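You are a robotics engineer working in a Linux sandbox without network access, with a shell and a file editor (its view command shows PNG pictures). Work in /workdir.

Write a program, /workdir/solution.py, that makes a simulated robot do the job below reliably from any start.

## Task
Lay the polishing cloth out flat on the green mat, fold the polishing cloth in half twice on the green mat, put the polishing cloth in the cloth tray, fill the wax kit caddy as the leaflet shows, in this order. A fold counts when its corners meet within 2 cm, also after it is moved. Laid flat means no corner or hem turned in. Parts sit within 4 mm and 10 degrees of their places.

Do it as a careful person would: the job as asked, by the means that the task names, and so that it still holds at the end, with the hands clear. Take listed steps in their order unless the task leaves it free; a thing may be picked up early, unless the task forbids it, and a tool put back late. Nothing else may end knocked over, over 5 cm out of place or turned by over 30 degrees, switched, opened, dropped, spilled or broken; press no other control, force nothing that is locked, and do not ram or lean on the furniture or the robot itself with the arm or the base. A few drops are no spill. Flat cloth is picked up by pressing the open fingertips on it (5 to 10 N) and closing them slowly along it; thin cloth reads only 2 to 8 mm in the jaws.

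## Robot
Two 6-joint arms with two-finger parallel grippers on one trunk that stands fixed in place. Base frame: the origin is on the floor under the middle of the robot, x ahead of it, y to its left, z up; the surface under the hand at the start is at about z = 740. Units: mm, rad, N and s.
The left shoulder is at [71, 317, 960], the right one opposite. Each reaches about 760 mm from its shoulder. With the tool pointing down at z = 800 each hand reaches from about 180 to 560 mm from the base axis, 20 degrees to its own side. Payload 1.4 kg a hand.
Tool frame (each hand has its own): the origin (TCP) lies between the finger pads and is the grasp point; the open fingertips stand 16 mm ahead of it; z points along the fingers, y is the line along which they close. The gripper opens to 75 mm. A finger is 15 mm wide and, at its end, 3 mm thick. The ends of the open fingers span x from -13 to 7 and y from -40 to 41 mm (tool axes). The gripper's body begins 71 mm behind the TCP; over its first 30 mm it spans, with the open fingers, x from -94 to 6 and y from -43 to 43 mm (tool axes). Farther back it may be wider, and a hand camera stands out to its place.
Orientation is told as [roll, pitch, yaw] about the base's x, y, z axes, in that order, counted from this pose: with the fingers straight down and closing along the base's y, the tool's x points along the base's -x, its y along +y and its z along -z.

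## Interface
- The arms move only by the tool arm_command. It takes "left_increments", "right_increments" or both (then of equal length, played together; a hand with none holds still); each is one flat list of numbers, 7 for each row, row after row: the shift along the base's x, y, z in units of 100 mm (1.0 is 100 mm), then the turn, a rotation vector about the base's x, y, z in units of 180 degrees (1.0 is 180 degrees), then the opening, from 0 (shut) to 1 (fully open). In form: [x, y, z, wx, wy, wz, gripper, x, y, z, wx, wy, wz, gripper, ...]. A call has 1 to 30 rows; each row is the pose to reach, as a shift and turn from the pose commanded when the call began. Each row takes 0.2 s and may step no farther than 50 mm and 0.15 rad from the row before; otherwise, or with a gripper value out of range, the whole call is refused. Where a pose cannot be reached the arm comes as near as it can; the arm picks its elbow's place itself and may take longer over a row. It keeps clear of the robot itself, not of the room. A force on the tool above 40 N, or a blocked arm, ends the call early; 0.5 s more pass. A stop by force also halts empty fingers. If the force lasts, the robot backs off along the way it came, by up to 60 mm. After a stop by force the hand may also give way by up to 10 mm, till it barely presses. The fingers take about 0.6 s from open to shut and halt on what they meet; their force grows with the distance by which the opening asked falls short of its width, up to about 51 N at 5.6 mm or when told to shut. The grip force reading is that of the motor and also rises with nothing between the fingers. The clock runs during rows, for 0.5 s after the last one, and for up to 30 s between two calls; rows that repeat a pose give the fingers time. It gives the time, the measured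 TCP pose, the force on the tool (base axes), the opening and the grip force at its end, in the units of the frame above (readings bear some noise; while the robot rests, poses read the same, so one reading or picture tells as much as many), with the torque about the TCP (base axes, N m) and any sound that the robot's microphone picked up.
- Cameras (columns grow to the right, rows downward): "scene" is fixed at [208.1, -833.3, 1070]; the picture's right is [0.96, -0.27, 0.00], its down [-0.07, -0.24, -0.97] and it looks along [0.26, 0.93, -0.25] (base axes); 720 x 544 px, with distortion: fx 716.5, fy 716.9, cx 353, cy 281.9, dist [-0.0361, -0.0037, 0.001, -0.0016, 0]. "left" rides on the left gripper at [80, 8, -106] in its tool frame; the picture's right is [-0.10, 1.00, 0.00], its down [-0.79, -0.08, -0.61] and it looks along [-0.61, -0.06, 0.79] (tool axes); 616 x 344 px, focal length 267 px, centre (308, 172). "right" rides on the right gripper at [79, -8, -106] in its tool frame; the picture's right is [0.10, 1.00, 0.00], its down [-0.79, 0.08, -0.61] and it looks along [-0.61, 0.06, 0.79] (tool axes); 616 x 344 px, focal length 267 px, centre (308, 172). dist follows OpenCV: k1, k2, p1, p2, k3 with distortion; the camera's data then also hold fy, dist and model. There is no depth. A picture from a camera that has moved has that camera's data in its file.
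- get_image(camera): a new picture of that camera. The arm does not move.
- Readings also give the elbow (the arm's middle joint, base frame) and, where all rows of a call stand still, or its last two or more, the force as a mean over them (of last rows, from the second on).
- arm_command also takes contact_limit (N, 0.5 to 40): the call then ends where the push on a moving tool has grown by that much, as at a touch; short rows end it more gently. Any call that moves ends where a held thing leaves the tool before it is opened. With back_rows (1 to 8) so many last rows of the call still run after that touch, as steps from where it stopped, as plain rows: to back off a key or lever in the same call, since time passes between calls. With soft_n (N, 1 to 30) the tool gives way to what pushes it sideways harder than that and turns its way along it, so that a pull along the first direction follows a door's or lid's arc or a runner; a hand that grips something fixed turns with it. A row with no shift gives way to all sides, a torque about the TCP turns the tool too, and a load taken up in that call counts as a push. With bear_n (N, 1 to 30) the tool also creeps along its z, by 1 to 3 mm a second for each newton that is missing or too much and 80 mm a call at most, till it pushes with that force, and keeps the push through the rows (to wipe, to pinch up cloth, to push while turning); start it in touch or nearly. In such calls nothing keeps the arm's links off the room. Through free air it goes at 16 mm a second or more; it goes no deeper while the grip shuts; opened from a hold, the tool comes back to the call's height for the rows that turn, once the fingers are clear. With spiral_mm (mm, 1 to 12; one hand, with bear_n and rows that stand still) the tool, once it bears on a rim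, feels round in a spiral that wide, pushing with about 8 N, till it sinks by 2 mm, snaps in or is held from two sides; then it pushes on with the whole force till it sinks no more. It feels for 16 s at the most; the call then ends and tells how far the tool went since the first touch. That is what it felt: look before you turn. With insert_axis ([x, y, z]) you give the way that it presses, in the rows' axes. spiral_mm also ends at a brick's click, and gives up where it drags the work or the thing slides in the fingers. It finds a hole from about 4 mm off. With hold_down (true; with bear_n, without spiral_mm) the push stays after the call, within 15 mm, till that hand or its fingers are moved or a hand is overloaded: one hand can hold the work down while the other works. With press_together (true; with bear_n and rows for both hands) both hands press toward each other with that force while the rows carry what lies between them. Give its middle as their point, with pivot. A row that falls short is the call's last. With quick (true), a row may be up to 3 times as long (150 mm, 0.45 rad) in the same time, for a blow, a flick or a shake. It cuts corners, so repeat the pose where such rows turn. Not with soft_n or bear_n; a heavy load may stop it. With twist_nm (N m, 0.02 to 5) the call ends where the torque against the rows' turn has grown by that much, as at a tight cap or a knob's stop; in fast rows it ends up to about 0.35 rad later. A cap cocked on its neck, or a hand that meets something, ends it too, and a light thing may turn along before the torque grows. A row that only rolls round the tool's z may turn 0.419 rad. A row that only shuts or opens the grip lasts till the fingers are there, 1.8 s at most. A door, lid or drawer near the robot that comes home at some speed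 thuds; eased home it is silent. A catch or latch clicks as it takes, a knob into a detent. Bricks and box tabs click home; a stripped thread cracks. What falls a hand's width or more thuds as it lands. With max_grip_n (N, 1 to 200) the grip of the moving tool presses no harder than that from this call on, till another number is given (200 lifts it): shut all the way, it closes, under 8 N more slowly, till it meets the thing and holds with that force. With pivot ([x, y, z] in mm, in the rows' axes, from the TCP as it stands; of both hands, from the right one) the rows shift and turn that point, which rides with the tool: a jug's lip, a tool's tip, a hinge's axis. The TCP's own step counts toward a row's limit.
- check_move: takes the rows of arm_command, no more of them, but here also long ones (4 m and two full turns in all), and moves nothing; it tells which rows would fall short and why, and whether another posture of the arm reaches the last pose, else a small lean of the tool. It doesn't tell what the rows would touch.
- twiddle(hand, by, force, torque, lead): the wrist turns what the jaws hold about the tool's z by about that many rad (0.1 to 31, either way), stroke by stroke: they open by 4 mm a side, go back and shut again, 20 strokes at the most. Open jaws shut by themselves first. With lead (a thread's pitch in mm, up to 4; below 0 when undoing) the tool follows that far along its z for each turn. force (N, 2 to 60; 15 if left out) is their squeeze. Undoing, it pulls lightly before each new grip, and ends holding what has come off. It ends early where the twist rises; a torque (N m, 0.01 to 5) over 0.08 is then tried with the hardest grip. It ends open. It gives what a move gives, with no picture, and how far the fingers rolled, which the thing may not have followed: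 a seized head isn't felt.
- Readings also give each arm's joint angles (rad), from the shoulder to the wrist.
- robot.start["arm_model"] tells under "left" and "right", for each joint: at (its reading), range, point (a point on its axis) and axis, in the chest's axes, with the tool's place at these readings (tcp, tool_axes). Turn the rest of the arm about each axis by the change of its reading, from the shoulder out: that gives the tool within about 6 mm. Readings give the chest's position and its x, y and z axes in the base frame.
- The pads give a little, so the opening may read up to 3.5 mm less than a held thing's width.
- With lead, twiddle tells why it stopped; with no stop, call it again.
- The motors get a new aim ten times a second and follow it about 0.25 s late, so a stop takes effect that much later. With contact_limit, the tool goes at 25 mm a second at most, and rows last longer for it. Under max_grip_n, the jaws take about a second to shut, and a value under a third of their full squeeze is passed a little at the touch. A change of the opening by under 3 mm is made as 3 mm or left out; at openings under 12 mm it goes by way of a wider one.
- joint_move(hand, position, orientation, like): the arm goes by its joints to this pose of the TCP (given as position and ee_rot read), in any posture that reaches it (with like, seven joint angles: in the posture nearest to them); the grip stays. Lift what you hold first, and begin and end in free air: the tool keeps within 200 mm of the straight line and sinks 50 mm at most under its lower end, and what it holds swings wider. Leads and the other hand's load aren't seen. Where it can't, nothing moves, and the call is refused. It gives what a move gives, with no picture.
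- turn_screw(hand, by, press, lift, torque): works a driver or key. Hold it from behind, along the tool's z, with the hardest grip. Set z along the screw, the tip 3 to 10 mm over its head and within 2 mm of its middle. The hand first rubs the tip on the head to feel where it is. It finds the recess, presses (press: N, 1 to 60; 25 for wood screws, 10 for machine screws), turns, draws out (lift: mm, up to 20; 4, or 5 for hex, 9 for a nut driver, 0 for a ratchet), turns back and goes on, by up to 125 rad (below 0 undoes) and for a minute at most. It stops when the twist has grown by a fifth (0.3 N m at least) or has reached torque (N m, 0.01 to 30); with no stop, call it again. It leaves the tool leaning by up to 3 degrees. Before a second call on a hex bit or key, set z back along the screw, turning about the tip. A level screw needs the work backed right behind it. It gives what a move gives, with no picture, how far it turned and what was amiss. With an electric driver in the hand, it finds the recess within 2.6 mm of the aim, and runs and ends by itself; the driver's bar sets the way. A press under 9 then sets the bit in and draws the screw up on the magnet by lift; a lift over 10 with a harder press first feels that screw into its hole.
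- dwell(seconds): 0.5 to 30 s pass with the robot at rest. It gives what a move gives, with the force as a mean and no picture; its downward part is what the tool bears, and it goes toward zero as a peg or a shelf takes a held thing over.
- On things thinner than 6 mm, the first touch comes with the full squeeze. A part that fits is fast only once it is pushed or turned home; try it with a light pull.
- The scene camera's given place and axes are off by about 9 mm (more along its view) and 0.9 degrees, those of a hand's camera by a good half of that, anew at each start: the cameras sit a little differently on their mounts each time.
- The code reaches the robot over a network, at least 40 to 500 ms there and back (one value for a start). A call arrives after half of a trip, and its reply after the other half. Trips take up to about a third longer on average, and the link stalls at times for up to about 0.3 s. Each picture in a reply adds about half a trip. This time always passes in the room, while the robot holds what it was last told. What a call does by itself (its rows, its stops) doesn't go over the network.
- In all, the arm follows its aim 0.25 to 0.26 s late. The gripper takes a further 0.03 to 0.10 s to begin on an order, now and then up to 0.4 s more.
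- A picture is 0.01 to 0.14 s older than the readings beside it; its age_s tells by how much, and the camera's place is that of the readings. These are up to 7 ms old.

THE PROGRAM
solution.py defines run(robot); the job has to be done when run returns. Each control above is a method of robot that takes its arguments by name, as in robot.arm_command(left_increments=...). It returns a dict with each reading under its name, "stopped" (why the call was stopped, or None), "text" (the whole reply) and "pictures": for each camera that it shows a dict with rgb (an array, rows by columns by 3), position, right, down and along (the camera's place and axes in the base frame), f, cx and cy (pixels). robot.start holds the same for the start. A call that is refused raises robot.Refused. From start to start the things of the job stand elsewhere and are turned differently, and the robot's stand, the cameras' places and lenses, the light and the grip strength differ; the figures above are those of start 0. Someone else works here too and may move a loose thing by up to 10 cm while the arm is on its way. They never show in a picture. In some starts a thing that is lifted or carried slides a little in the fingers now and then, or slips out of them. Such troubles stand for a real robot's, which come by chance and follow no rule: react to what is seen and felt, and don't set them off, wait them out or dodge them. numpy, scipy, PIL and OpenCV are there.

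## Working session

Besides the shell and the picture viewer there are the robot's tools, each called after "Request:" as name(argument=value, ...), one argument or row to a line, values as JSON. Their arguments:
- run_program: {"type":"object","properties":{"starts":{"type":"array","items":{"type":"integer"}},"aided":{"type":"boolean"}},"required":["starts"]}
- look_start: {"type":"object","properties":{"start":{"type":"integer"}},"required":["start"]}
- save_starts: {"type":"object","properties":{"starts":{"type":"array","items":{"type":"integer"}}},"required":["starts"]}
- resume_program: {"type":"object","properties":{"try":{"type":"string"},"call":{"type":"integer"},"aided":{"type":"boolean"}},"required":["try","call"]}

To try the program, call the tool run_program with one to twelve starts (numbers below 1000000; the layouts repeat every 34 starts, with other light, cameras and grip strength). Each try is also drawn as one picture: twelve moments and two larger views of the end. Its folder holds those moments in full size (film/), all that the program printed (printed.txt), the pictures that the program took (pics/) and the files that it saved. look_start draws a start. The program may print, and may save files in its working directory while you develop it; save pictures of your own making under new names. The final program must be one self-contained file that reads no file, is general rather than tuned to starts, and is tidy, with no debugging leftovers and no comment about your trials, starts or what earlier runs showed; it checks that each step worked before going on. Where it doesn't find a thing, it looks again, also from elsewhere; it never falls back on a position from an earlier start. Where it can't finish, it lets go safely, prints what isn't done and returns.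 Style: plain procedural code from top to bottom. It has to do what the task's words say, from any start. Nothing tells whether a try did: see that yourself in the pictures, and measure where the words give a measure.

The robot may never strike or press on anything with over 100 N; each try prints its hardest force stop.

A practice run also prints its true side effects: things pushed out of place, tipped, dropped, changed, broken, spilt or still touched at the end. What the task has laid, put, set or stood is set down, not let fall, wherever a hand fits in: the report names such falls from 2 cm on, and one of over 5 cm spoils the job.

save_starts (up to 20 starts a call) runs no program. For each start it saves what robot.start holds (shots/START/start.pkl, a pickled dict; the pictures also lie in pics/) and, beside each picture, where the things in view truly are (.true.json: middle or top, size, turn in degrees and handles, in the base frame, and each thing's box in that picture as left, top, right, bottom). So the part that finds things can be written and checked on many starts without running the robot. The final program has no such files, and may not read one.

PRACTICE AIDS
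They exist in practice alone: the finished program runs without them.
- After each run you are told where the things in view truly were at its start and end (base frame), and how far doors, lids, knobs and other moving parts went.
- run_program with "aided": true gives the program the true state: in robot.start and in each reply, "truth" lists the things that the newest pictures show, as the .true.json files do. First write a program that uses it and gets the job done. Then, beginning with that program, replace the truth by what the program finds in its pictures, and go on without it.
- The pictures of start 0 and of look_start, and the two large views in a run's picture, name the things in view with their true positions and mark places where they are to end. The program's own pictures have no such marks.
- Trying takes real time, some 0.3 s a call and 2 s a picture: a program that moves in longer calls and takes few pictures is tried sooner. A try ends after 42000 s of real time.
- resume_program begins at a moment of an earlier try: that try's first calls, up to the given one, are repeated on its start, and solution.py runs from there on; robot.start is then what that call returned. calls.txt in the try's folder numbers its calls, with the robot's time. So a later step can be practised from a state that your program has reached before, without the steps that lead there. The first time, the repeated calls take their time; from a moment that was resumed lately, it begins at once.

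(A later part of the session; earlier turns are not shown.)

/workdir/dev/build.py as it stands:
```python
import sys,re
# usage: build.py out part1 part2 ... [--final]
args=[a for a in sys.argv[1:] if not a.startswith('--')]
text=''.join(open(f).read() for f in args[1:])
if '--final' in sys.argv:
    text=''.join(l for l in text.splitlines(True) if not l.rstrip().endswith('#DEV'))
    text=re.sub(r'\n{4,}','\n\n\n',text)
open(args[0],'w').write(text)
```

```bash
cd /workdir; cat src/p3_sight.py src/p4_cloth_sight.py
```

```text
# ---------------------------------------------------------------- cameras and calibration

def project(view, points):
    local = (points - view["place"]) @ view["axes"]
    return local[..., :2] / np.maximum(local[..., 2:], 1e-3) * view["f"] + view["centre"]


def rays(view, pixels):
    flat = (np.asarray(pixels, float) - view["centre"]) / view["f"]
    return at_height(flat, 1.0) @ view["axes"].T


def on_plane(view, pixels, z):
    ray = rays(view, pixels)
    return view["place"] + ray * ((z - view["place"][2]) / np.minimum(ray[..., 2], -1e-3))[..., None]


def sample(image, pixels):
    """Colours or values of a picture at any array of pixels."""
    flat = np.asarray(pixels, np.float32).reshape(-1, 2)
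    padded = np.resize(flat, (-(-len(flat) // 1000), 1000, 2))
    values = cv2.remap(image, padded, None, cv2.INTER_LINEAR, borderMode=cv2.BORDER_REPLICATE)
    return values.reshape((-1,) + image.shape[2:])[:len(flat)].reshape(pixels.shape[:-1] + image.shape[2:])


def free_pixels(hand, opening):
    """The part of a hand's picture that its own gripper does not hide."""
    f, centre, size = state["lens"][hand]
    place, axes = camera_pose(hand, np.zeros(3), np.eye(3))
    view = {"place": place, "axes": axes, "f": f, "centre": centre}
    points = hand_points(opening)
    points = points[points[:, 0] < 10]
    mask = np.ones(size[::-1], np.uint8)
    finger = points[:, 2] > -70
    for part in (finger & (np.arange(len(points)) // 2 % 2 == 0), finger & (np.arange(len(points)) // 2 % 2 == 1), ~finger):
        cv2.fillConvexPoly(mask, cv2.convexHull(project(view, points[part]).round().astype(np.int32)), 0)
    rail = project(view, np.array([[8, -60, -62], [8, 60, -62], [8, 60, -100], [8, -60, -100.0]]))
    cv2.fillConvexPoly(mask, rail.round().astype(np.int32), 0)
    return cv2.erode(mask, np.ones((7, 7), np.uint8))


def sees(view, points):
    """Whether points fall on the free part of a picture."""
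    pixels = project(view, points)
    inside = np.all((pixels > 2) & (pixels < np.array(view["free"].shape[::-1]) - 3), -1)
    return inside & (sample(view["free"], np.clip(pixels, -9, 9999)) > 0)


def look(hand):
    """A new picture with the best known pose of its camera."""
    picture = state["robot"].get_image(camera=hand)["pictures"][hand]
    place, turned = state["mount"][hand]
    axes = given_axes(picture) @ turned.T
    q = solve_chain(hand, picture["position"] - axes @ place, axes)
    view = {"hand": hand, "rgb": picture["rgb"], "q": read_angles(hand) if np.isnan(q).any() else q,
            "sense": read_sense(hand), "opening": jaw_width(hand), "f": picture["f"],
            "centre": np.array([picture["cx"], picture["cy"]])}
    place_view(view)
    state["pictures"].append(view)
    view["number"] = len(state["pictures"])  #DEV
    log("  picture", view["number"], hand)  #DEV
    return view


def place_view(view):
    view["place"], view["axes"] = camera_pose(view["hand"], *true_pose(view["hand"], view["q"], view["sense"]))
    view["free"] = free_pixels(view["hand"], view["opening"])
    view["soft"] = cv2.GaussianBlur(view["rgb"].astype(np.float32), (0, 0), 0.8) + 4


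def camera_slopes(view, target):
    """How the camera shifts and turns, relative to the target, with each number of the estimate."""
    hand = view["hand"]
    places, axes, _, tool = chain(hand, view["q"] + joint_error(hand, view["q"]))
    torque = gravity_torque(hand, view["q"])
    joints = np.vstack([np.cross(axes, view["place"] - places).T, axes.T])
    own = np.zeros((6, 30))
    own[:, OFFSET], own[:, SAG], own[:, PLAY] = joints, joints * torque, joints * np.tanh(torque / 0.05)
    own[:3, SHIFT], own[:3, CAMERA_SHIFT], own[3:, CAMERA_TURN] = np.eye(3), tool, tool
    own[:, LEAN] = np.vstack([np.cross(np.eye(3), view["place"] - SHOULDER[hand]).T, np.eye(3)])
    slopes = np.zeros((6, len(state["estimate"])))
    slopes[:, SLOTS[hand]] = own
    swing = np.cross(UP, view["place"] - at_height(errors_of(target), 0))
    slopes[:, SLOTS[target]] = -np.array([[1, 0, 0, 0, 0, 0], [0, 1, 0, 0, 0, 0], [*swing, *UP]]).T
    return slopes


def learn(slopes, miss, noise):
    """Kalman update of the estimate."""
    gain = state["doubt"] @ slopes.T @ np.linalg.inv(slopes @ state["doubt"] @ slopes.T + noise)
    state["estimate"] = state["estimate"] + gain @ miss
    state["doubt"] = state["doubt"] - gain @ slopes @ state["doubt"]


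def register(view, target, misfit, gates):
    """Fit a picture's camera to the edges of the mat or the caddy, and learn from the correction.

    misfit(view) gives each edge point's distance, in pixels, from the target's nearest edge.
    """
    slopes = camera_slopes(view, target)
    jitter = np.diag(np.r_[np.full(3, 0.7), np.full(3, 0.15 * DEG)] ** 2)
    root = np.linalg.cholesky(slopes @ state["doubt"] @ slopes.T + jitter)

    def moved(numbers):
        change = root @ numbers
        return dict(view, place=view["place"] + change[:3], axes=spun(change[3:]) @ view["axes"])

    numbers = np.zeros(6)
    for gate in gates:
        near = np.abs(misfit(moved(numbers))) < gate
        if near.sum() < 40:
            return False
        weight = min(1.0, np.sqrt(60 / near.sum())) / max(0.4, gate / 8)

        def residuals(numbers):
            miss = np.clip(misfit(moved(numbers))[near], -2 * gate, 2 * gate)
            return np.r_[weight * miss / np.sqrt(1 + (3 * miss / gate) ** 2) ** 0.5, numbers]

        fit = least_squares(residuals, numbers, method="lm", max_nfev=80)
        numbers = fit.x
    log("   ", target, "points", near.sum(), "of", len(near), "rms %.2f" % np.std(misfit(moved(numbers))[near]), "surprise %.1f" % length(numbers), "shift", (root @ numbers)[:3], "turn", (root @ numbers)[3:] / DEG)  #DEV
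    if length(numbers) > 9:
        return False
    seen = fit.jac[:-6] @ np.linalg.inv(root)
    basis, triangle = np.linalg.qr(seen)
    before = errors_of(target).copy()
    learn(triangle @ slopes, triangle @ root @ numbers - basis.T @ fit.fun[:-6], triangle @ jitter @ triangle.T + np.eye(6))
    fitted, after = moved(numbers), errors_of(target)
    swing = turn(2, after[2] - before[2])
    view["place"] = at_height(after, 0) + swing @ (fitted["place"] - at_height(before, 0))
    view["axes"] = swing @ fitted["axes"]
    return True


def place_target(target, pose, spread):
    """Start the estimate of the mat's or the caddy's place and turn afresh."""
    slot = SLOTS[target]
    state["estimate"][slot] = pose
    state["doubt"][slot, :] = state["doubt"][:, slot] = 0
    state["doubt"][slot, slot] = np.diag(np.square(spread))


def to_local(target, points):
    x, y, yaw = errors_of(target)
    return (points[..., :2] - (x, y)) @ turn(2, yaw)[:2, :2]


def from_local(target, points):
    x, y, yaw = errors_of(target)
    return np.asarray(points, float) @ turn(2, yaw)[:2, :2].T + (x, y)


def learn_fingertips(hand):
    """Tie the camera to the fingers, whose outline is the same in all pictures of the open hand."""
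    f, centre, _ = state["lens"][hand]
    images = [view["soft"] for view in state["pictures"] if view["hand"] == hand and view["opening"] > FULL_OPENING - 1]
    profile = FINGER_PROFILE[:4]
    outline = np.vstack([np.c_[np.full(4, 5.5), profile[:, 2], profile[:, 0]][::-1], [5.5, 0, TIP_AHEAD],
                         np.c_[profile[:, 1], np.zeros(4), profile[:, 0]]]) + (0, FULL_OPENING / 2, 0)
    outline = np.vstack([np.linspace(a, b, 5, endpoint=False) for a, b in zip(outline, outline[1:])])

    def expected(points, change=np.zeros(6)):
        kept = state["estimate"].copy()
        errors_of(hand)[CAMERA_SHIFT.start:] += change
        place, axes = camera_pose(hand, np.zeros(3), np.eye(3))
        state["estimate"] = kept
        return project({"place": place, "axes": axes, "f": f, "centre": centre}, points)

    miss = []
    for side in (-1, 1):
        pixels = expected(outline * (1, side, 1))
        normals = unit(across(np.gradient(pixels, axis=0)))
        shift = np.zeros(2)
        for span, step in ((22, 1.0), (1.5, 0.25)):
            shifts = shift + table_grid((-span, -span), (span + step, span + step), step).reshape(-1, 2)
            spots = pixels + shifts[:, None]
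            contrast = sum(np.sqrt(length(sample(image, spots + normals) - sample(image, spots - normals))) for image in images)
            shift = shifts[np.argmax(contrast.mean(1))]
        miss += list(shift)
    tips = np.array([[0, side * (FULL_OPENING / 2 + 2), 5.0] for side in (-1, 1)])
    slopes = np.zeros((4, len(state["estimate"])))
    slopes[:, SLOTS[hand]][:, CAMERA_SHIFT.start:] = np.array([(expected(tips, change) - expected(tips)).ravel() * 1e3 for change in np.eye(6) * 1e-3]).T
    log("  fingertips", hand, "miss", np.array(miss))  #DEV
    if abs(miss[0] - miss[2]) > 20 or abs(miss[1] - miss[3]) > 6:
        return False
    learn(slopes, np.array(miss), np.eye(4) * 0.7 ** 2)
    return True


def viewpoint(hand, points, wish, opening=0.0, ignore=(), steady=25.0):
    """A posture whose camera is near the wished place and shows the points."""
    tilt, side, spin, dx, dy, dz = combinations(np.array([-20, -8, 4, 16, 30, 45]) * DEG, np.arange(-30, 31, 15) * DEG,
                                                np.arange(-100, 101, 25) * DEG, [0, -45, -100, -170], [0, -50, 50], [0, -45, 45])
    outward = unit(at_height(wish - SHOULDER[hand], 0))
    places = wish + dx[:, None] * outward + dy[:, None] * np.cross(UP, outward) + dz[:, None] * UP
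    axes = tool_turn(bearing(places - SHOULDER[hand]), tilt, side, spin)
    offset, camera_axes = camera_pose(hand, np.zeros(3), axes)
    f, centre, size = state["lens"][hand]
    local = (points - places[:, None]) @ camera_axes
    pixels = np.clip(local[..., :2] / np.maximum(local[..., 2:], 1e-3) * f + centre, -1, size) + 1
    room = cv2.distanceTransform(np.pad(free_pixels(hand, opening), 1), cv2.DIST_L2, 3)
    shown = np.minimum(room[pixels[..., 1].astype(int), pixels[..., 0].astype(int)], 12).mean(1) / 12
    cost = 900 * (1 - shown) + length(places - wish)
    order = np.argsort(cost)[:3000]
    q = motor_angles(hand, (places - offset)[order], axes[order])
    cost = cost[order] + steady * np.abs(q - state["goal"][hand]).max(1)
    usable = np.nonzero(slack(q) > 0.01)[0]
    usable = usable[np.argsort(cost[usable])]
    for begin in range(0, len(usable), 60):
        batch = usable[begin:begin + 60]
        clear = (clearance(hand, q[batch], opening, tuple(ignore) + (() if OTHER[hand] in state["holding"] else ("arm",))) > 25) & (true_pose(hand, q[batch])[0][:, 2] > state.get("floor", 800))
        if clear.any():
            return q[batch[np.argmax(clear)]]
    return None


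def look_from(hand, points, wish, opening=0.0):
    q = viewpoint(hand, points, np.asarray(wish, float), opening)
    if q is not None:
        travel(hand, q, opening)
    return look(hand)


# ---------------------------------------------------------------- the mat

def mat_mask(soft):
    red, green, blue = np.moveaxis(soft, -1, 0)
    return (green > red * 1.04) & (green > blue * 0.98) & (green > 35) & (green < 180) & (green < red * 1.7)


def mat_points():
    corners = np.array([[1, 1], [0, 1], [-1, 1], [-1, 0], [-1, -1], [0, -1], [1, -1], [1, 0], [0, 0]])
    return at_height(from_local("mat", corners * MAT_HALF), MAT_Z)


def mat_edge_pixels(view):
    """Pixels where the mat borders on the wood, with the direction toward the wood."""
    mask = cv2.morphologyEx(mat_mask(view["soft"]).astype(np.uint8), cv2.MORPH_OPEN, np.ones((3, 3)))
    outlines = [c[:, 0] for c in cv2.findContours(mask, cv2.RETR_EXTERNAL, cv2.CHAIN_APPROX_NONE)[0] if cv2.contourArea(c) > 400]
    pixels = np.vstack(outlines + [np.zeros((1, 2), int)])[::2].astype(float)
    blurred = cv2.GaussianBlur(mask.astype(np.float32), (0, 0), 2.5)
    outward = -unit(sample(np.dstack([cv2.Sobel(blurred, cv2.CV_32F, 1, 0), cv2.Sobel(blurred, cv2.CV_32F, 0, 1)]), pixels))
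    steps = np.arange(-3, 6.01, 0.25)
    profile = sample(view["soft"], pixels[:, None] + steps[:, None] * outward[:, None])
    red, green, blue = profile[:, -3:].mean(1).T
    wood = (red > green * 1.03) & (red < green * 1.42) & (green > blue * 1.15) & (red > profile[:, 0, 0] * 1.4)
    wood &= np.all((pixels > 6) & (pixels < np.array(mask.shape[::-1]) - 7), 1)
    rise = np.diff(profile[..., 0] + profile[..., 1], axis=1)
    weight = np.maximum(rise - 0.5 * rise.max(1, keepdims=True), 0)
    return (pixels + (weight @ (steps[1:] - 0.125) / (weight.sum(1) + 1e-9))[:, None] * outward)[wood], outward[wood]


def register_on_mat(view, gates=(8, 3, 1.5)):
    pixels, outward = mat_edge_pixels(view)
    flat = at_height((pixels - view["centre"]) / view["f"], 1.0)
    corners = mat_points()[[0, 2, 4, 6, 0]]
    middle = mat_points()[8]

    def misfit(view):
        starts, ends = corners[:-1].copy(), corners[1:].copy()
        facing = np.sum((view["place"] - starts) * ((starts + ends) / 2 - middle), 1) > 0
        starts[facing, 2] = ends[facing, 2] = TABLE_Z
        lines = np.cross(starts - view["place"], ends - view["place"]) @ view["axes"]
        lines /= length(lines[:, :2])[:, None]
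        distance = flat @ lines.T * view["f"] + 1000 * (outward @ lines[:, :2].T < 0.9)
        return distance[np.arange(len(flat)), np.argmin(np.abs(distance), 1)]

    return register(view, "mat", misfit, gates)


def table_grid(low, high, cell):
    x, y = np.meshgrid(np.arange(low[0], high[0], cell), np.arange(low[1], high[1], cell))
    return np.stack([x, y], -1)


def locate_mat(views):
    """Best place and turn of the mat's rectangle over the green that the pictures show, and its share seen."""
    cell = 8.0
    grid = table_grid((-100, -1000), (1100, 1000), cell)
    votes = np.zeros(grid.shape[:2], np.float32)
    for view in views:
        points = at_height(grid, MAT_Z)
        colours = sample(view["soft"], np.clip(project(view, points), -9, 9999))
        wood = (colours[..., 0] > colours[..., 1] * 1.03) & (colours[..., 0] < colours[..., 1] * 1.42) & (colours[..., 1] > colours[..., 2] * 1.15)
        votes += sees(view, points) * (mat_mask(colours) * 1.0 - wood + 0.7 * cloth_mask(colours))
    votes = np.clip(votes, -1, 1)
    best = (-np.inf, None)
    for yaw in np.arange(-45, 45, 3) * DEG:
        local = table_grid((-280, -280), (281, 281), cell) @ turn(2, yaw)[:2, :2]
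        kernel = np.all(np.abs(local) < MAT_HALF, -1).astype(np.float32)
        score = cv2.filter2D(votes, -1, kernel / kernel.sum(), borderType=cv2.BORDER_CONSTANT)
        best = max(best, (float(score.max()), (*grid.reshape(-1, 2)[score.argmax()], yaw)))
    return np.array(best[1]), best[0]


def cloth_mask(soft):
    red, green, blue = np.moveaxis(soft, -1, 0)
    return (red > green * 1.42) & (green > blue * 0.95) & (red > 60) & (red < green * 3.2)


def calibrate():
    """Find the mat and learn the errors of both arms from pictures of it."""
    state["floor"] = 930.0
    views = [look(hand) for hand in HANDS]
    for hand, x, y in (("right", 420, -150), ("left", 420, 150), ("right", 420, -500), ("left", 420, 500)):
        pose, share = locate_mat(views)
        log("mat", pose[:2], pose[2] / DEG, "share %.2f" % share)  #DEV
        if share > 0.6:
            break
        spot = np.array([x, y, MAT_Z])
        views.append(look_from(hand, spot + 150 * np.array([[1, 1, 0], [1, -1, 0], [-1, 1, 0], [-1, -1, 0]]), spot + (-170, 0, 420), FULL_OPENING))
    else:
        pose, share = locate_mat(views)
        if share < 0.4:
            raise GiveUp("the green mat was not found")
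    place_target("mat", pose, (25, 25, 4 * DEG))
    for hand in sorted(HANDS, key=lambda name: length(SHOULDER[name][:2] - pose[:2])):
        sign = 1 if hand == "left" else -1
        if arms_gap(hand, state["goal"][hand], state["goal"][OTHER[hand]]) < 400:
            park(OTHER[hand])
        fitted, tips = 0, False
        for number, offset in enumerate(((-230, 60, 400), (-60, 200, 360), (-120, -120, 330), (-200, 160, 300), (-40, 40, 420),
                                         (-150, 250, 420), (-250, -60, 330), (-100, 100, 300))):
            view = look_from(hand, mat_points(), mat_points()[8] + np.array(offset) * (1, sign, 1), FULL_OPENING)
            fitted += register_on_mat(view, (8, 3, 1.5) if fitted > 1 else (50, 25, 10, 4, 1.5))
            tips = tips or (number >= 3 and learn_fingertips(hand))
            if fitted >= 4 and tips:
                break
        else:
            raise GiveUp("the %s camera could not be calibrated on the mat" % hand)
    log("mat", errors_of("mat")[:2], errors_of("mat")[2] / DEG)  #DEV


# ---------------------------------------------------------------- seeing the cloth

def cloth_outline(views):
    """The outline of the cloth on the mat's plane, at steps of 2 mm, anticlockwise; or None."""
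    cell, middle = 1.5, errors_of("mat")[:2]
    grid = table_grid(middle - (300, 480), middle + (300, 380), cell)
    points = at_height(grid, MAT_Z + 2)
    on_mat = np.all(np.abs(to_local("mat", grid)) < MAT_HALF - 4, -1)
    cloth, bare = np.zeros(on_mat.shape, bool), np.zeros(on_mat.shape, bool)
    for view in views:
        colours = sample(view["soft"], np.clip(project(view, points), -9, 9999))
        red, green, blue = np.moveaxis(colours, -1, 0)
        orange = cloth_mask(colours) | (on_mat & (red > green * 1.27) & (red > 70))
        seen = sees(view, points)
        cloth |= seen & orange
        bare |= seen & ~orange & np.where(on_mat, mat_mask(colours), (green > blue * 1.15) | (blue > red * 1.3))
    mask = cv2.morphologyEx((cloth & ~bare).astype(np.uint8), cv2.MORPH_CLOSE, np.ones((3, 3)))
    mask = cv2.morphologyEx(mask, cv2.MORPH_OPEN, np.ones((3, 3)))
    outlines = [c for c in cv2.findContours(mask, cv2.RETR_EXTERNAL, cv2.CHAIN_APPROX_NONE)[0] if cv2.contourArea(c) * cell ** 2 > 2500]
    if not outlines:
        return None
    outline = grid[0, 0] + cell * max(outlines, key=cv2.contourArea)[::-1, 0]
    outline = gaussian_filter1d(outline, 1.0, axis=0, mode="wrap")
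    closed = np.vstack([outline, outline[:1]])
    along = np.r_[0, np.cumsum(length(np.diff(closed, axis=0)))]
    return np.stack([np.interp(np.arange(0, along[-1], 2.0), along, column) for column in closed.T], -1)


def area_of(outline):
    return cv2.contourArea(outline.astype(np.float32))


def tips_of(outline):
    """The outline's peaks: place, outward direction, angle, and how far the sides are from straight."""
    reach = 16
    before, after = np.roll(outline, reach, 0) - outline, np.roll(outline, -reach, 0) - outline
    angle = (bearing(before) - bearing(after)) % (2 * np.pi)
    tips = []
    for index in np.nonzero((angle < 140 * DEG) & (angle == minimum_filter1d(angle, 21, mode="wrap")))[0]:
        crooked = max(np.abs((outline[(index + way * np.arange(2, reach)) % len(outline)] - outline[index]) @ across(unit(side))).max()
                      for way, side in ((-1, before[index]), (1, after[index])))
        tips.append({"xy": outline[index], "out": -unit(unit(before[index]) + unit(after[index])), "angle": angle[index], "crooked": crooked})
    return tips


def near_hand():
    return "left" if errors_of("mat")[1] > 20 else "right"


def survey_cloth():
    """Look at the whole mat from above and give the cloth's outline."""
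    middle = mat_points()[8]
    hand = near_hand()
    park(OTHER[hand])
    points = at_height(from_local("mat", table_grid((-180, -240), (181, 241), 30).reshape(-1, 2)), MAT_Z)
    views, unseen = [], points
    while len(unseen) and len(views) < 3:
        views.append(look_from(hand, unseen, middle + (-30, 0, 390), FULL_OPENING))
        register_on_mat(views[-1])
        unseen = unseen[~np.all([sees(views[-1], unseen + shift) for shift in ((9, 9, 0), (9, -9, 0), (-9, 9, 0), (-9, -9, 0))], 0)]
    state.setdefault("surveys", []).append([view["number"] for view in views])  #DEV
    return cloth_outline(views)


def fit_rectangle(outline):
    """Corners of the least rectangle round the outline, anticlockwise and beginning with a long side."""
    corners = cv2.boxPoints(cv2.minAreaRect(outline.astype(np.float32))).astype(float)
    if (corners[2] - corners[1]) @ across(corners[1] - corners[0]) < 0:
        corners = corners[::-1]
    return np.roll(corners, int(length(corners[1] - corners[0]) < length(corners[2] - corners[1])), 0)
```

```bash
cd /workdir; cat src/p5_cloth.py src/p6_fold.py src/x_dev.py dev/e13.py dev/mk.sh
```

```text
# ---------------------------------------------------------------- pinching and laying the cloth

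def pinch_options(hand, point, closing, leeway, bite=0.0, later=None):
    """Ways to pinch the cloth at a point, the jaws closing about along a bearing; the best first.

    With no bite both fingers gather a ridge. With a bite the point is on a hem and the bearing leads off the
    cloth: one finger pins the cloth that far inside, and the other sweeps the hem up against it.
    later tells where the hand is to go with the cloth and by how much it is to turn it.
    """
    change, flip, tilt = combinations(np.arange(-leeway, leeway + 1, 7.5) * DEG, [0, np.pi], np.arange(-40, 43, 4) * DEG)
    way, yaw = heading(closing + change), closing + change + flip - np.pi / 2
    opening = bite + 14 if bite else RIDGE_OPENING
    axes = tool_turn(yaw, tilt, -1.5 * DEG * np.cos(flip) * bool(bite))
    touch = apply(axes, np.c_[5.5 * np.clip(tilt * 20, -1, 1), 0 * tilt, 0 * tilt + TIP_AHEAD])
    ends = at_height(point - bite * way, MAT_Z + 2.5) - touch
    starts = ends + at_height(way, 0) * opening / 2 * bool(bite)
    q = np.array([motor_angles(hand, place + rise * UP, axes) for place, rise in ((starts, 0), (ends, 0), (starts, 45), (ends, 30))])
    q = np.concatenate([q, q[:2] + PINCH_PUSH * yielding(hand, q[:2])])
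    cost = 0.7 * np.abs(tilt) + np.abs(change) + 0.15 * np.abs(q[0, :, 5])
    if later is not None:
        cost += 1.5 * np.maximum(np.abs(wrapped(yaw + later[1] - bearing(later[0] - SHOULDER[hand][:2]))) - 1.75, 0)
    usable = np.nonzero((slack(q[:4]).min(0) > 0.01) & (slack(q[4:]).min(0) > -0.02))[0]
    gap = clearance(hand, q[:3, usable], opening + 8, ("arm",)).min(0) if len(usable) else np.zeros(0)
    cost[usable] += np.maximum(25 - gap, 0) / 25
    return [{"cost": cost[k], "start": starts[k], "end": ends[k], "axes": axes[k], "opening": opening, "yaw": yaw[k], "q": q[:2, k],
             "gathered": point + np.outer([0, 0] if bite else [-opening / 2, opening / 2], way[k]), "swept": bool(bite)}
            for k in sorted(usable[gap > 8], key=lambda k: cost[k])]


def best_pair(options, count=40):
    """The best pinches for both hands that leave a gap between the arms, and their cost; or None."""
    left, right = (sorted(options[hand], key=lambda plan: plan["cost"])[:count] for hand in HANDS)
    if not left or not right:
        return None
    gap = arms_gap("left", np.array([plan["q"] for plan in left])[:, None], np.array([plan["q"] for plan in right])).min(-1)
    cost = np.add.outer([plan["cost"] for plan in left], [plan["cost"] for plan in right]) + np.maximum(35 - gap, 0) / 25
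    i, j = np.unravel_index(np.argmin(np.where(gap > 10, cost, np.inf)), cost.shape)
    return {"cost": cost[i, j], "plans": {"left": left[i], "right": right[j]}} if gap[i, j] > 10 else None


def pinch(plans, lift=25.0):
    """Press the open fingertips down and close them along the cloth. Tells whether every hand holds cloth."""
    for hand in sorted(plans, key=lambda name: name != near_hand()):
        plan = state["holding"][hand] = plans[hand]
        travel(hand, motor_angles(hand, plan["start"] + 45 * UP, plan["axes"]), plan["opening"])
    play({hand: line_rows(hand, state["goal"][hand], plan["start"] + 14 * UP, plan["axes"], 16) for hand, plan in plans.items()})
    settle(plans, 2.0, 2)
    play({hand: motor_angles(hand, *straight(goal_pose(hand), (plan["start"], plan["axes"]), 2)) for hand, plan in plans.items()},
         rest=2, push=PINCH_PUSH * np.array([0, 0.2, 0.6, 1]))
    for hand in plans:  #DEV
        look(hand)["tag"] = "pinch"  #DEV
    for _ in range(3):
        count = int(max(jaw_width(hand) for hand in plans) / 4.2) + 1
        if play({hand: motor_angles(hand, *straight(goal_pose(hand), (plan["end"], plan["axes"]), count)) for hand, plan in plans.items()},
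                {hand: np.linspace(jaw_width(hand), 0, count + 1)[1:] for hand in plans}, rest=2, push=PINCH_PUSH):
            break
    play({hand: motor_angles(hand, plan["end"] + np.outer([0, 0.4, 1], lift * UP), plan["axes"]) for hand, plan in plans.items()})
    for hand in plans:  #DEV
        look(hand)["tag"] = "lifted"  #DEV
    log("PINCHED", [(hand, jaw_width(hand), "hem" if plan["swept"] else "ridge", int(plan["yaw"] / DEG), int(leaning(hand, plan["end"], plan["axes"])[0] / DEG)) for hand, plan in plans.items()])  #DEV
    return holds()


def holds():
    return all(jaw_width(hand) > 0.6 for hand in state["holding"])


def let_go(opening=40.0, ignore=()):
    """Open the hands that hold the cloth and draw them up."""
    hands = list(state["holding"])
    play({}, {hand: opening * np.array([0.3, 0.6, 1]) for hand in hands})
    for hand in hands:  #DEV
        look(hand)["tag"] = "opened"  #DEV
    carry({hand: [goal_pose(hand)[0] + 75 * UP] for hand in hands}, 20, ignore=ignore)
    state["holding"].clear()


def on_mat(x, y, height):
    """The place of a TCP whose fingertips are at this height over the mat."""
    return at_height(from_local("mat", (x, y)), MAT_Z + TIP_AHEAD + height)


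def mat_way(angle):
    return heading(errors_of("mat")[2] + angle)


def laying_stops(ends, axes, way, hang, drag):
    """The hands' points for laying a hanging cloth down along a way, and how far reach has shifted each.

    The lower hem touches down while gliding, so that it trails and does not roll under.
    """
    stops, shifts = [], []
    for back, height in ((hang + drag, hang + 35), (hang + drag, hang + 10), (hang + drag / 2, hang - 13),
                         (hang / 2 + drag / 2, hang / 2 + 10), (drag / 2 + 10, 30), (9, 26), (0, 5)):
        points = {hand: at_height(end - back * way, MAT_Z + TIP_AHEAD + height) for hand, end in ends.items()}
        shifts.append(within_reach(points, axes, way))
        stops.append({hand: point + shifts[-1] * at_height(way, 0) for hand, point in points.items()})
    return stops, np.abs(shifts)


def lift_and_lay(stops, axes, opening=40.0):
    """Lift the pinched cloth till it hangs free, lay it down through the stops and let go."""
    held = holds()
    if held:
        top = stops[0]
        rise = {hand: at_height(0.7 * goal_pose(hand)[0] + 0.3 * top[hand], 0.3 * goal_pose(hand)[0][2] + 0.7 * top[hand][2]) for hand in top}
        carry({hand: [rise[hand], top[hand]] for hand in top}, 30, axes)
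        cloth_truth("hanging")  #DEV
        held = carry({hand: [stop[hand] for stop in stops[1:]] for hand in top}, 22, axes) and holds()
        cloth_truth("held")  #DEV
        for hand in top:  #DEV
            look(hand)["tag"] = "held"  #DEV
    let_go(opening)
    return held


# ---------------------------------------------------------------- spreading the cloth

def tip_options(hand, tip, later):
    """Ridges that lead into a tip of the cloth and spare the corner itself, which would stay creased."""
    point = tip["xy"] - (state["inset"] + 6 * state["misses"]) * tip["out"]
    return pinch_options(hand, point, bearing(tip["out"]) + np.pi / 2, 90, later=later)


def draw_out(tip):
    """Lift the cloth by one tip and drag it across the mat, so that a true corner trails behind."""
    middle = errors_of("mat")[:2]
    way = mat_way(np.pi / 2 + 14 * DEG)
    end = from_local("mat", (np.clip(340 - middle[0], -90, -30), 172))
    turning = bearing(way) - bearing(tip["out"])
    for hand in sorted(HANDS, key=lambda name: (name == "left") == (middle[1] < 25)):
        plans = tip_options(hand, tip, (end, turning))
        if plans:
            axes = {hand: tool_turn(plans[0]["yaw"] + turning)}
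            stops, shifts = laying_stops({hand: end}, axes, way, 420, 70)
            log("draw out", hand, shifts)  #DEV
            park(OTHER[hand])
            pinch({hand: plans[0]})
            return lift_and_lay(stops, axes)
    return False


def plan_pair(outline, first, second, width, diagonal=False):
    """Pinches for both hands near two corners that are width apart when the cloth is taut; or None."""
    pairs = []
    for tips in (dict(zip(HANDS, (first, second))), dict(zip(HANDS, (second, first)))):
        line = unit(tips["left"]["xy"] - tips["right"]["xy"])
        if line[1] < -0.5:
            continue
        turning = wrapped(bearing(mat_way(np.pi / 2)) - bearing(line))
        side = np.sign((first["xy"] - outline.mean(0)) @ across(line))
        options = {}
        for hand, sign in zip(HANDS, (1, -1)):
            tip, later = tips[hand], (from_local("mat", (0, sign * 140)), turning)
            options[hand] = [dict(plan, cost=plan["cost"] + (0 if diagonal else 1.5)) for plan in tip_options(hand, tip, later)]
            if not diagonal and flaw(tip) < 1.5:
                hem = outline[np.argmin(length(outline - (tip["xy"] - sign * state["hem inset"] * line)))]
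                options[hand] += pinch_options(hand, hem, bearing(side * across(line)), 30, state["bite"] + 3 * state["misses"], later)
        pair = best_pair(options)
        if pair:
            lost = {hand: ((tips[hand]["xy"] - pair["plans"][hand]["gathered"]) @ line * sign).max() for hand, sign in zip(HANDS, (1, -1))}
            pair.update(width=width, side=-side, cost=pair["cost"] + 0.4 * abs(turning),
                        y={"left": width / 2 + 2 - lost["left"], "right": lost["right"] - width / 2 - 2},
                        axes={hand: tool_turn(plan["yaw"] + turning) for hand, plan in pair["plans"].items()})
            pairs.append(pair)
    return min(pairs, key=lambda pair: pair["cost"], default=None)


def lay_by_pair(pair, depth, last):
    """Hang the cloth between both hands and lay it down along the mat's x; depth is how far it hangs down.

    Unless this may be the last pass, the trailing side is put where both hands reach it best.
    """
    middle, choices = errors_of("mat")[:2], []
    for sign in (1, -1):
        trailing = -sign * depth / 2 if last else np.clip(335 - middle[0], -165, -100) if sign > 0 else 140
        ends = {hand: from_local("mat", (trailing + sign * (depth - 22), y - np.clip(middle[1] / 10, -12, 12) * last - 6 * (not last))) for hand, y in pair["y"].items()}
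        stops, shifts = laying_stops(ends, pair["axes"], sign * mat_way(0), depth - 22, 85)
        cost = max(shifts[1] - 30, 0) + 3 * max(shifts[-1] - 10, 0) + 15 * (sign != pair["side"]) if last else (sign > 0) != (middle[0] > 365)
        choices.append((cost, sign, stops, shifts))
    _, state["laid toward"], stops, shifts = min(choices, key=lambda choice: choice[0])
    log("lay", "last" if last else "", "sign", state["laid toward"], "side", pair["side"], shifts, [choice[0] for choice in choices])  #DEV
    pinch(pair["plans"])
    return lift_and_lay(stops, pair["axes"])


def lies_flat(outline):
    corners = fit_rectangle(outline)
    sides = length(corners[1:3] - corners[:2])
    missing = length(outline - corners[:, None]).min(1)
    log("rectangle", to_local("mat", corners).round().tolist(), "sides", sides, "missing", missing, "area %.3f" % (area_of(outline) / (4 * CLOTH_HALF.prod())))  #DEV
    return (np.all(np.abs(sides - 2 * CLOTH_HALF[::-1]) < 11) and missing.max() < 13 and area_of(outline) > 0.95 * 4 * CLOTH_HALF.prod()
            and np.all(np.abs(to_local("mat", corners)) < MAT_HALF + 5) and abs((corners[1] - corners[0]) @ mat_way(0)) < 90)


def flaw(tip):
    """How unlike a true corner of the cloth a tip looks."""
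    return max(0, tip["angle"] - 95 * DEG) / (12 * DEG) + max(0, 85 * DEG - tip["angle"]) / (30 * DEG) + min(tip["crooked"], 5) / 4


def hem_doubt(outline, first, second, width, strict):
    """How unlike an uncovered hem of this length the outline between two tips looks."""
    line = second["xy"] - first["xy"]
    outward = across(unit(line)) * np.sign((first["xy"] - outline.mean(0)) @ across(line))
    along = (outline - first["xy"]) @ unit(line)
    bulge = ((outline - first["xy"]) @ outward)[(along > 50) & (along < length(line) - 50)].max(initial=0)
    return (flaw(first) + flaw(second) + max(0, bulge - 10) / 5 + max(0, length(line) - width - 8) / 6
            + max(0, width - length(line) - 6) / (9 if strict else 25))


def spread_cloth():
    """Work the cloth open until it lies flat on the mat. Gives its outline.

    Dragged by any point, the cloth trails a corner; dragged by that, the opposite one. Laid by these two it
    shows the other corners, so that it can be taken by the ends of one hem.
    """
    last, state["misses"] = None, 0
    for _ in range(state["rounds"]):
        outline = survey_cloth()
        cloth_truth("survey", ("left", "right", "scene"))  #DEV
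        if lies_flat(outline):
            return outline
        tips = tips_of(outline)
        share = area_of(outline) / (4 * CLOTH_HALF.prod())
        log("tips", [(*to_local("mat", tip["xy"]).round().astype(int).tolist(), int(tip["angle"] / DEG), round(float(tip["crooked"]), 1)) for tip in tips])  #DEV
        limit = 7.0 if share > 0.62 else 5.0 if last in ("diagonal", "hem") else 2.5
        hems = [(hem_doubt(outline, a, b, width, share > 0.8), a, b, width) for a, b in itertools.combinations(tips, 2) for width in 2 * CLOTH_HALF]
        options = []
        for doubt, a, b, width in sorted([hem for hem in hems if hem[0] < limit], key=lambda hem: hem[0])[:5]:
            pair = plan_pair(outline, a, b, width)
            if pair:
                just_held = last == "hem" and state["laid toward"] * to_local("mat", (a["xy"] + b["xy"]) / 2)[0] > 80
                options.append((doubt + 0.7 * pair["cost"] + 2.5 * (width < 2 * CLOTH_HALF[1]) + 0.7 * just_held, doubt, pair))
        ends = max(itertools.combinations(tips, 2), key=lambda ends: length(ends[0]["xy"] - ends[1]["xy"]), default=None)
        span = length(ends[0]["xy"] - ends[1]["xy"]) if ends else 0
        diagonal = not options and last in ("corner", "diagonal", "hem") and span > 410 and plan_pair(outline, *ends, min(span + 30, 2 * length(CLOTH_HALF)), True)
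        if options:
            _, doubt, pair = min(options, key=lambda option: option[0])
            clean = pair["width"] == 2 * CLOTH_HALF[1] and doubt < 2.5 and all(plan["swept"] for plan in pair["plans"].values())
            log("ACT hem", pair["width"], [to_local("mat", plan["gathered"].mean(0)) for plan in pair["plans"].values()], pair["y"], [(round(float(option[0]), 1), round(float(option[1]), 1)) for option in options])  #DEV
            step, done = "hem", lay_by_pair(pair, 2 * CLOTH_HALF.sum() - pair["width"], clean)
        elif diagonal:
            log("ACT diagonal", span, diagonal["y"])  #DEV
            step, done = "diagonal", lay_by_pair(diagonal, 232, False)
        else:
            if last in ("any", "corner"):
                held = max(tips, key=lambda tip: to_local("mat", tip["xy"])[1])
                tip = max(tips, key=lambda tip: length(tip["xy"] - held["xy"]) - 10 * flaw(tip))
            else:
                tip = max(tips, key=lambda tip: length(tip["xy"] - outline.mean(0)) - 40 * flaw(tip))
            step = "corner" if last in ("any", "corner") or (last and flaw(tip) < 0.5) else "any"
            log("ACT", step, to_local("mat", tip["xy"]))  #DEV
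            done = draw_out(tip)
        last, state["misses"] = (step, 0) if done else (last, (state["misses"] + 1) % 3)
    raise GiveUp("the cloth would not lie flat")


# ---------------------------------------------------------------- folding and stowing the cloth

def frame_of(outline):
    """The middle of a nearly oblong outline, and its axis that lies nearest to the mat's x."""
    corners = fit_rectangle(outline)
    sides = unit(np.roll(corners, -1, 0) - corners)
    return corners.mean(0), sides[np.argmax(sides @ mat_way(0))]


def border(outline, point, way):
    """Where a ray from a point inside leaves the outline."""
    beside = np.abs((outline - point) @ across(way)) < 10
    along = (outline - point) @ way
    return point + way * np.mean(along[beside & (along > 0)])


def fold_lengthwise(outline):
    """Pinch both ends of the long middle line, so that the halves hang side by side, and lay them toward the robot."""
    middle, ahead = frame_of(outline)
    turning, options, ends = wrapped(bearing(mat_way(0)) - bearing(ahead)), {}, {}
    crease = np.clip(335 - errors_of("mat")[0], -150, 10)
    for hand, sign in zip(HANDS, (1, -1)):
        inside = middle + sign * (CLOTH_HALF[1] - 28) * across(ahead)
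        point = (border(outline, inside, ahead) + border(outline, inside, -ahead)) / 2
        ends[hand] = from_local("mat", (crease + 22, sign * (CLOTH_HALF[1] - 26) - np.clip(errors_of("mat")[1] / 8, -20, 20)))
        options[hand] = pinch_options(hand, point, bearing(ahead), 22.5, later=(ends[hand], turning))
    pair = best_pair(options)
    if pair is None:
        return False
    axes = {hand: tool_turn(plan["yaw"] + turning) for hand, plan in pair["plans"].items()}
    stops, shifts = laying_stops(ends, axes, -mat_way(0), CLOTH_HALF[0] - 25, 115)
    log("ACT fold", shifts)  #DEV
    pinch(pair["plans"])
    return lift_and_lay(stops, axes, 30.0)


def plan_crosswise(outline):
    """The hand for the strip's open side with its pinch and its leaning away, and the other hand's pinch at the crease; or None."""
    middle, ahead = frame_of(outline)
    hem, crease = border(outline, middle, ahead), border(outline, middle, -ahead)
    best = None
    for hand in HANDS:
        inner = pinch_options(OTHER[hand], crease + 16 * ahead, bearing(ahead) + np.pi / 2, 90)[:250]
        for plan, lean in itertools.product(pinch_options(hand, hem, bearing(ahead), 22.5, state["fold bite"])[:24:2], np.array([0, 10, 20, 30]) * DEG):
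            swing = spun(lean * at_height(across(ahead), 0))
            pose = plan["end"] + 8 * UP + TIP_AHEAD * (np.eye(3) - swing) @ plan["axes"][:, 2], swing @ plan["axes"]
            q = motor_angles(hand, *pose)
            if not inner or slack(q) < 0.01 or clearance(hand, q, 10.0, ("arm",)) < 8:
                continue
            gap = arms_gap(OTHER[hand], np.array([other["q"][0] for other in inner]), q)
            cost = plan["cost"] + 0.7 * lean + np.array([0.6 * other["cost"] for other in inner]) + np.maximum(48 - gap, 0) / 30 + 100 * (gap < 10)
            if cost.min() < (100 if best is None else best[0]):
                best = cost.min(), hand, plan, pose, inner[np.argmin(cost)], lean / DEG, gap[np.argmin(cost)]
    return best


def fold_crosswise(outline):
    """Pinch both ends of the strip's short middle line, hang it, and lay it toward the tray."""
    found = plan_crosswise(outline)
    if found is None:
        return False
    _, hand, plan, pose, inner, lean, gap = found
    log("ACT fold2", hand, "lean", lean, "gap", gap, "cost", found[0], "inner", int(inner["yaw"] / DEG), leaning(OTHER[hand], inner["end"], inner["axes"]) / DEG)  #DEV
    park(OTHER[hand])
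    if pinch({hand: plan}, 8.0):
        slide(hand, *pose, step=12)
        pinch({OTHER[hand]: inner}, 8.0)
    ahead = frame_of(outline)[1]
    swing = turn(2, wrapped(bearing(mat_way(0)) - bearing(ahead)))
    poses = {hand: pose, OTHER[hand]: (inner["end"], inner["axes"])}
    middle = (pose[0] + inner["end"]) / 2
    end = from_local("mat", (to_local("mat", middle)[0], np.clip(-60 - errors_of("mat")[1], -170, -55)))
    axes = {name: swing @ turned for name, (_, turned) in poses.items()}
    stops, shifts = laying_stops({name: end + (swing @ (position - middle))[:2] for name, (position, _) in poses.items()},
                                 axes, -mat_way(np.pi / 2), CLOTH_HALF[1] - 10, 80)
    log("shifts", shifts)  #DEV
    return lift_and_lay(stops, axes, 24.0)


def stow(outline):
    """Take the folded cloth by its last crease and draw it over the rim into the tray, so that its layers stay taut."""
    middle, ahead = frame_of(outline)
    centre, tray_axes, _ = state["fixtures"]["tray"]
    way, hand = -tray_axes[:2, 1], "right"
    end = centre[:2] + 72 * way
    turning = wrapped(bearing(way) - bearing(-across(ahead)))
    plans = pinch_options(hand, border(outline, middle, -across(ahead)), bearing(-across(ahead)), 30, 32.0, (end, turning))
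    if not plans:
        return False
    park(OTHER[hand])
    log("ACT stow")  #DEV
    held = pinch({hand: plans[0]})
    if held:
        height = MAT_Z + TIP_AHEAD
        points = [at_height(plans[0]["end"][:2] + 30 * way, height + 45), at_height(centre[:2] - 130 * way, height + 45),
                  at_height(end - 14 * way, height + 42), at_height(end, height + 8)]
        held = carry({hand: points}, 16, {hand: tool_turn(plans[0]["yaw"] + turning)}, ("tray",)) and holds()
        cloth_truth("held")  #DEV
        look(hand)["tag"] = "held"  #DEV
    let_go(24.0, ("tray",))
    return held


def dump(name="views"):
    keep = [{k: v for k, v in view.items() if k not in ("soft",)} for view in state["pictures"]]
    pickle.dump({"views": keep, **{k: v for k, v in state.items() if k not in ("robot", "pictures", "reading")}, "reading": {k: v for k, v in state["reading"].items() if k != "pictures"}}, open(name + ".pkl", "wb"))


def truth(name, cam="scene"):
    r = state["robot"].get_image(camera=cam)
    for t in r.get("truth", []):
        if t["name"] == name:
            return t


SHAPES = {"polish bottle": [(21, 115)], "glass rinse bottle": [(19, 110)], "tire gel bottle": [(17, 100)], "detailing brush": [(13, 129), (35, 30)],
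          "car wax tin": [(28, 46)], "buffing pad": [(23, 55)], "waxing pad": [(23, 55)]}


def layout():
    if "layout" in state:
        return state["layout"]
    things = {t["name"]: t for t in state["robot"].start["truth"]}
    return min(LAYOUTS, key=lambda s: sum(length(np.array(things[k]["centre"][:2]) - v) for k, v in LAYOUTS[s].items() if k in things))


def from_true(xy):
    return from_local("mat", np.asarray(xy, float)[..., :2] - LAYOUTS[layout()]["cloth tray"] - (0, 355))


def true_room():
    x, y, yaw = errors_of("mat")
    for name, shape in SHAPES.items():
        state["parts"][name] = {"xy": from_true(LAYOUTS[layout()][name]), "foot": 740.0, "shape": shape}
    state["fixtures"]["tray"] = (at_height(from_local("mat", (0, -355)), 754), turn(2, yaw), np.array([128, 113, 14.0]))
    state["fixtures"]["leaflet"] = (np.array([x + 228 + 65 + 40, y - 30, 872 - 20]), turn(1, 0.46), np.array([45, 260, 150.0]))


def cloth_truth(tag="", cams=("scene", "right", "left")):
    t = None
    for cam in cams:
        t = t or truth("polishing cloth", cam)
    if t is None:
        return None
    c = np.array(t["own_corners"])
    log("TRUTH", tag, np.c_[c[:, :2] - LAYOUTS[layout()]["cloth tray"] - (0, 355), c[:, 2] - 743].astype(int).tolist(), "open", t["lies_open"], "top", t["top_z"] - 743, "sides", length(c - np.roll(c, -1, 0)).round(), "diag", length(c[:2] - c[2:]).round())
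    state.setdefault("truths", []).append((len(state["pictures"]), tag, t))
    return t


def run(robot):
    wake(robot)
    try:
        calibrate()
        true_room()
        state["floor"] = 870
        k = [0, 1, 2, 3, 4, 5, 6, 7, 9, 12, 22, 27].index(layout())
        state.update({"rounds": 8, "inset": (34, 44)[k % 2], "hem inset": (36, 48)[k // 2 % 2], "bite": (22., 26., 24.)[k % 3], "fold bite": (26., 32.)[k // 4 % 2]})
        log("layout", layout(), "PARAMS", [state[key] for key in ("inset", "hem inset", "bite", "fold bite")])
        try:
            outline = spread_cloth()
            log("FLAT")
        except GiveUp as e:
            log("GIVEUP", e)
            state["holding"].clear()
            outline = survey_cloth()
            lies_flat(outline)
            cloth_truth("survey", ("left", "right", "scene"))
        corners = fit_rectangle(outline)
        if area_of(outline) > 0.85 * 4 * CLOTH_HALF.prod() and abs(unit(corners[1] - corners[0])[1]) > 0.8:
            for step, share in ((fold_lengthwise, 0.62), (fold_crosswise, 0.35)):
                for _ in range(2):
                    log("DONE", step(outline))
                    outline = survey_cloth()
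                    lies_flat(outline)
                    cloth_truth("survey", ("left", "right", "scene"))
                    if area_of(outline) < share * 4 * CLOTH_HALF.prod():
                        break
                else:
                    return
            log("DONE", stow(outline))
            spot = on_mat(0, -355, 0)
            look_from("right", spot + 130 * np.array([[1, 1, 0], [1, -1, 0], [-1, 1, 0], [-1, -1, 0]]), spot + (-30, 0, 300), FULL_OPENING)["tag"] = "tray"
            cloth_truth("end", ("right", "scene"))
    except Exception as e:
        import traceback
        log("GIVEUP", traceback.format_exc())
    finally:
        dump()
#!/bin/bash
cd /workdir; python3 dev/build.py solution.py src/p[1-8]*.py src/x_layouts.py src/x_dev.py "$@"; python3 -m py_compile solution.py
```

```bash
cd /workdir; dev/mk.sh dev/e13.py; wc -l solution.py
```

```text
1438 solution.py
```

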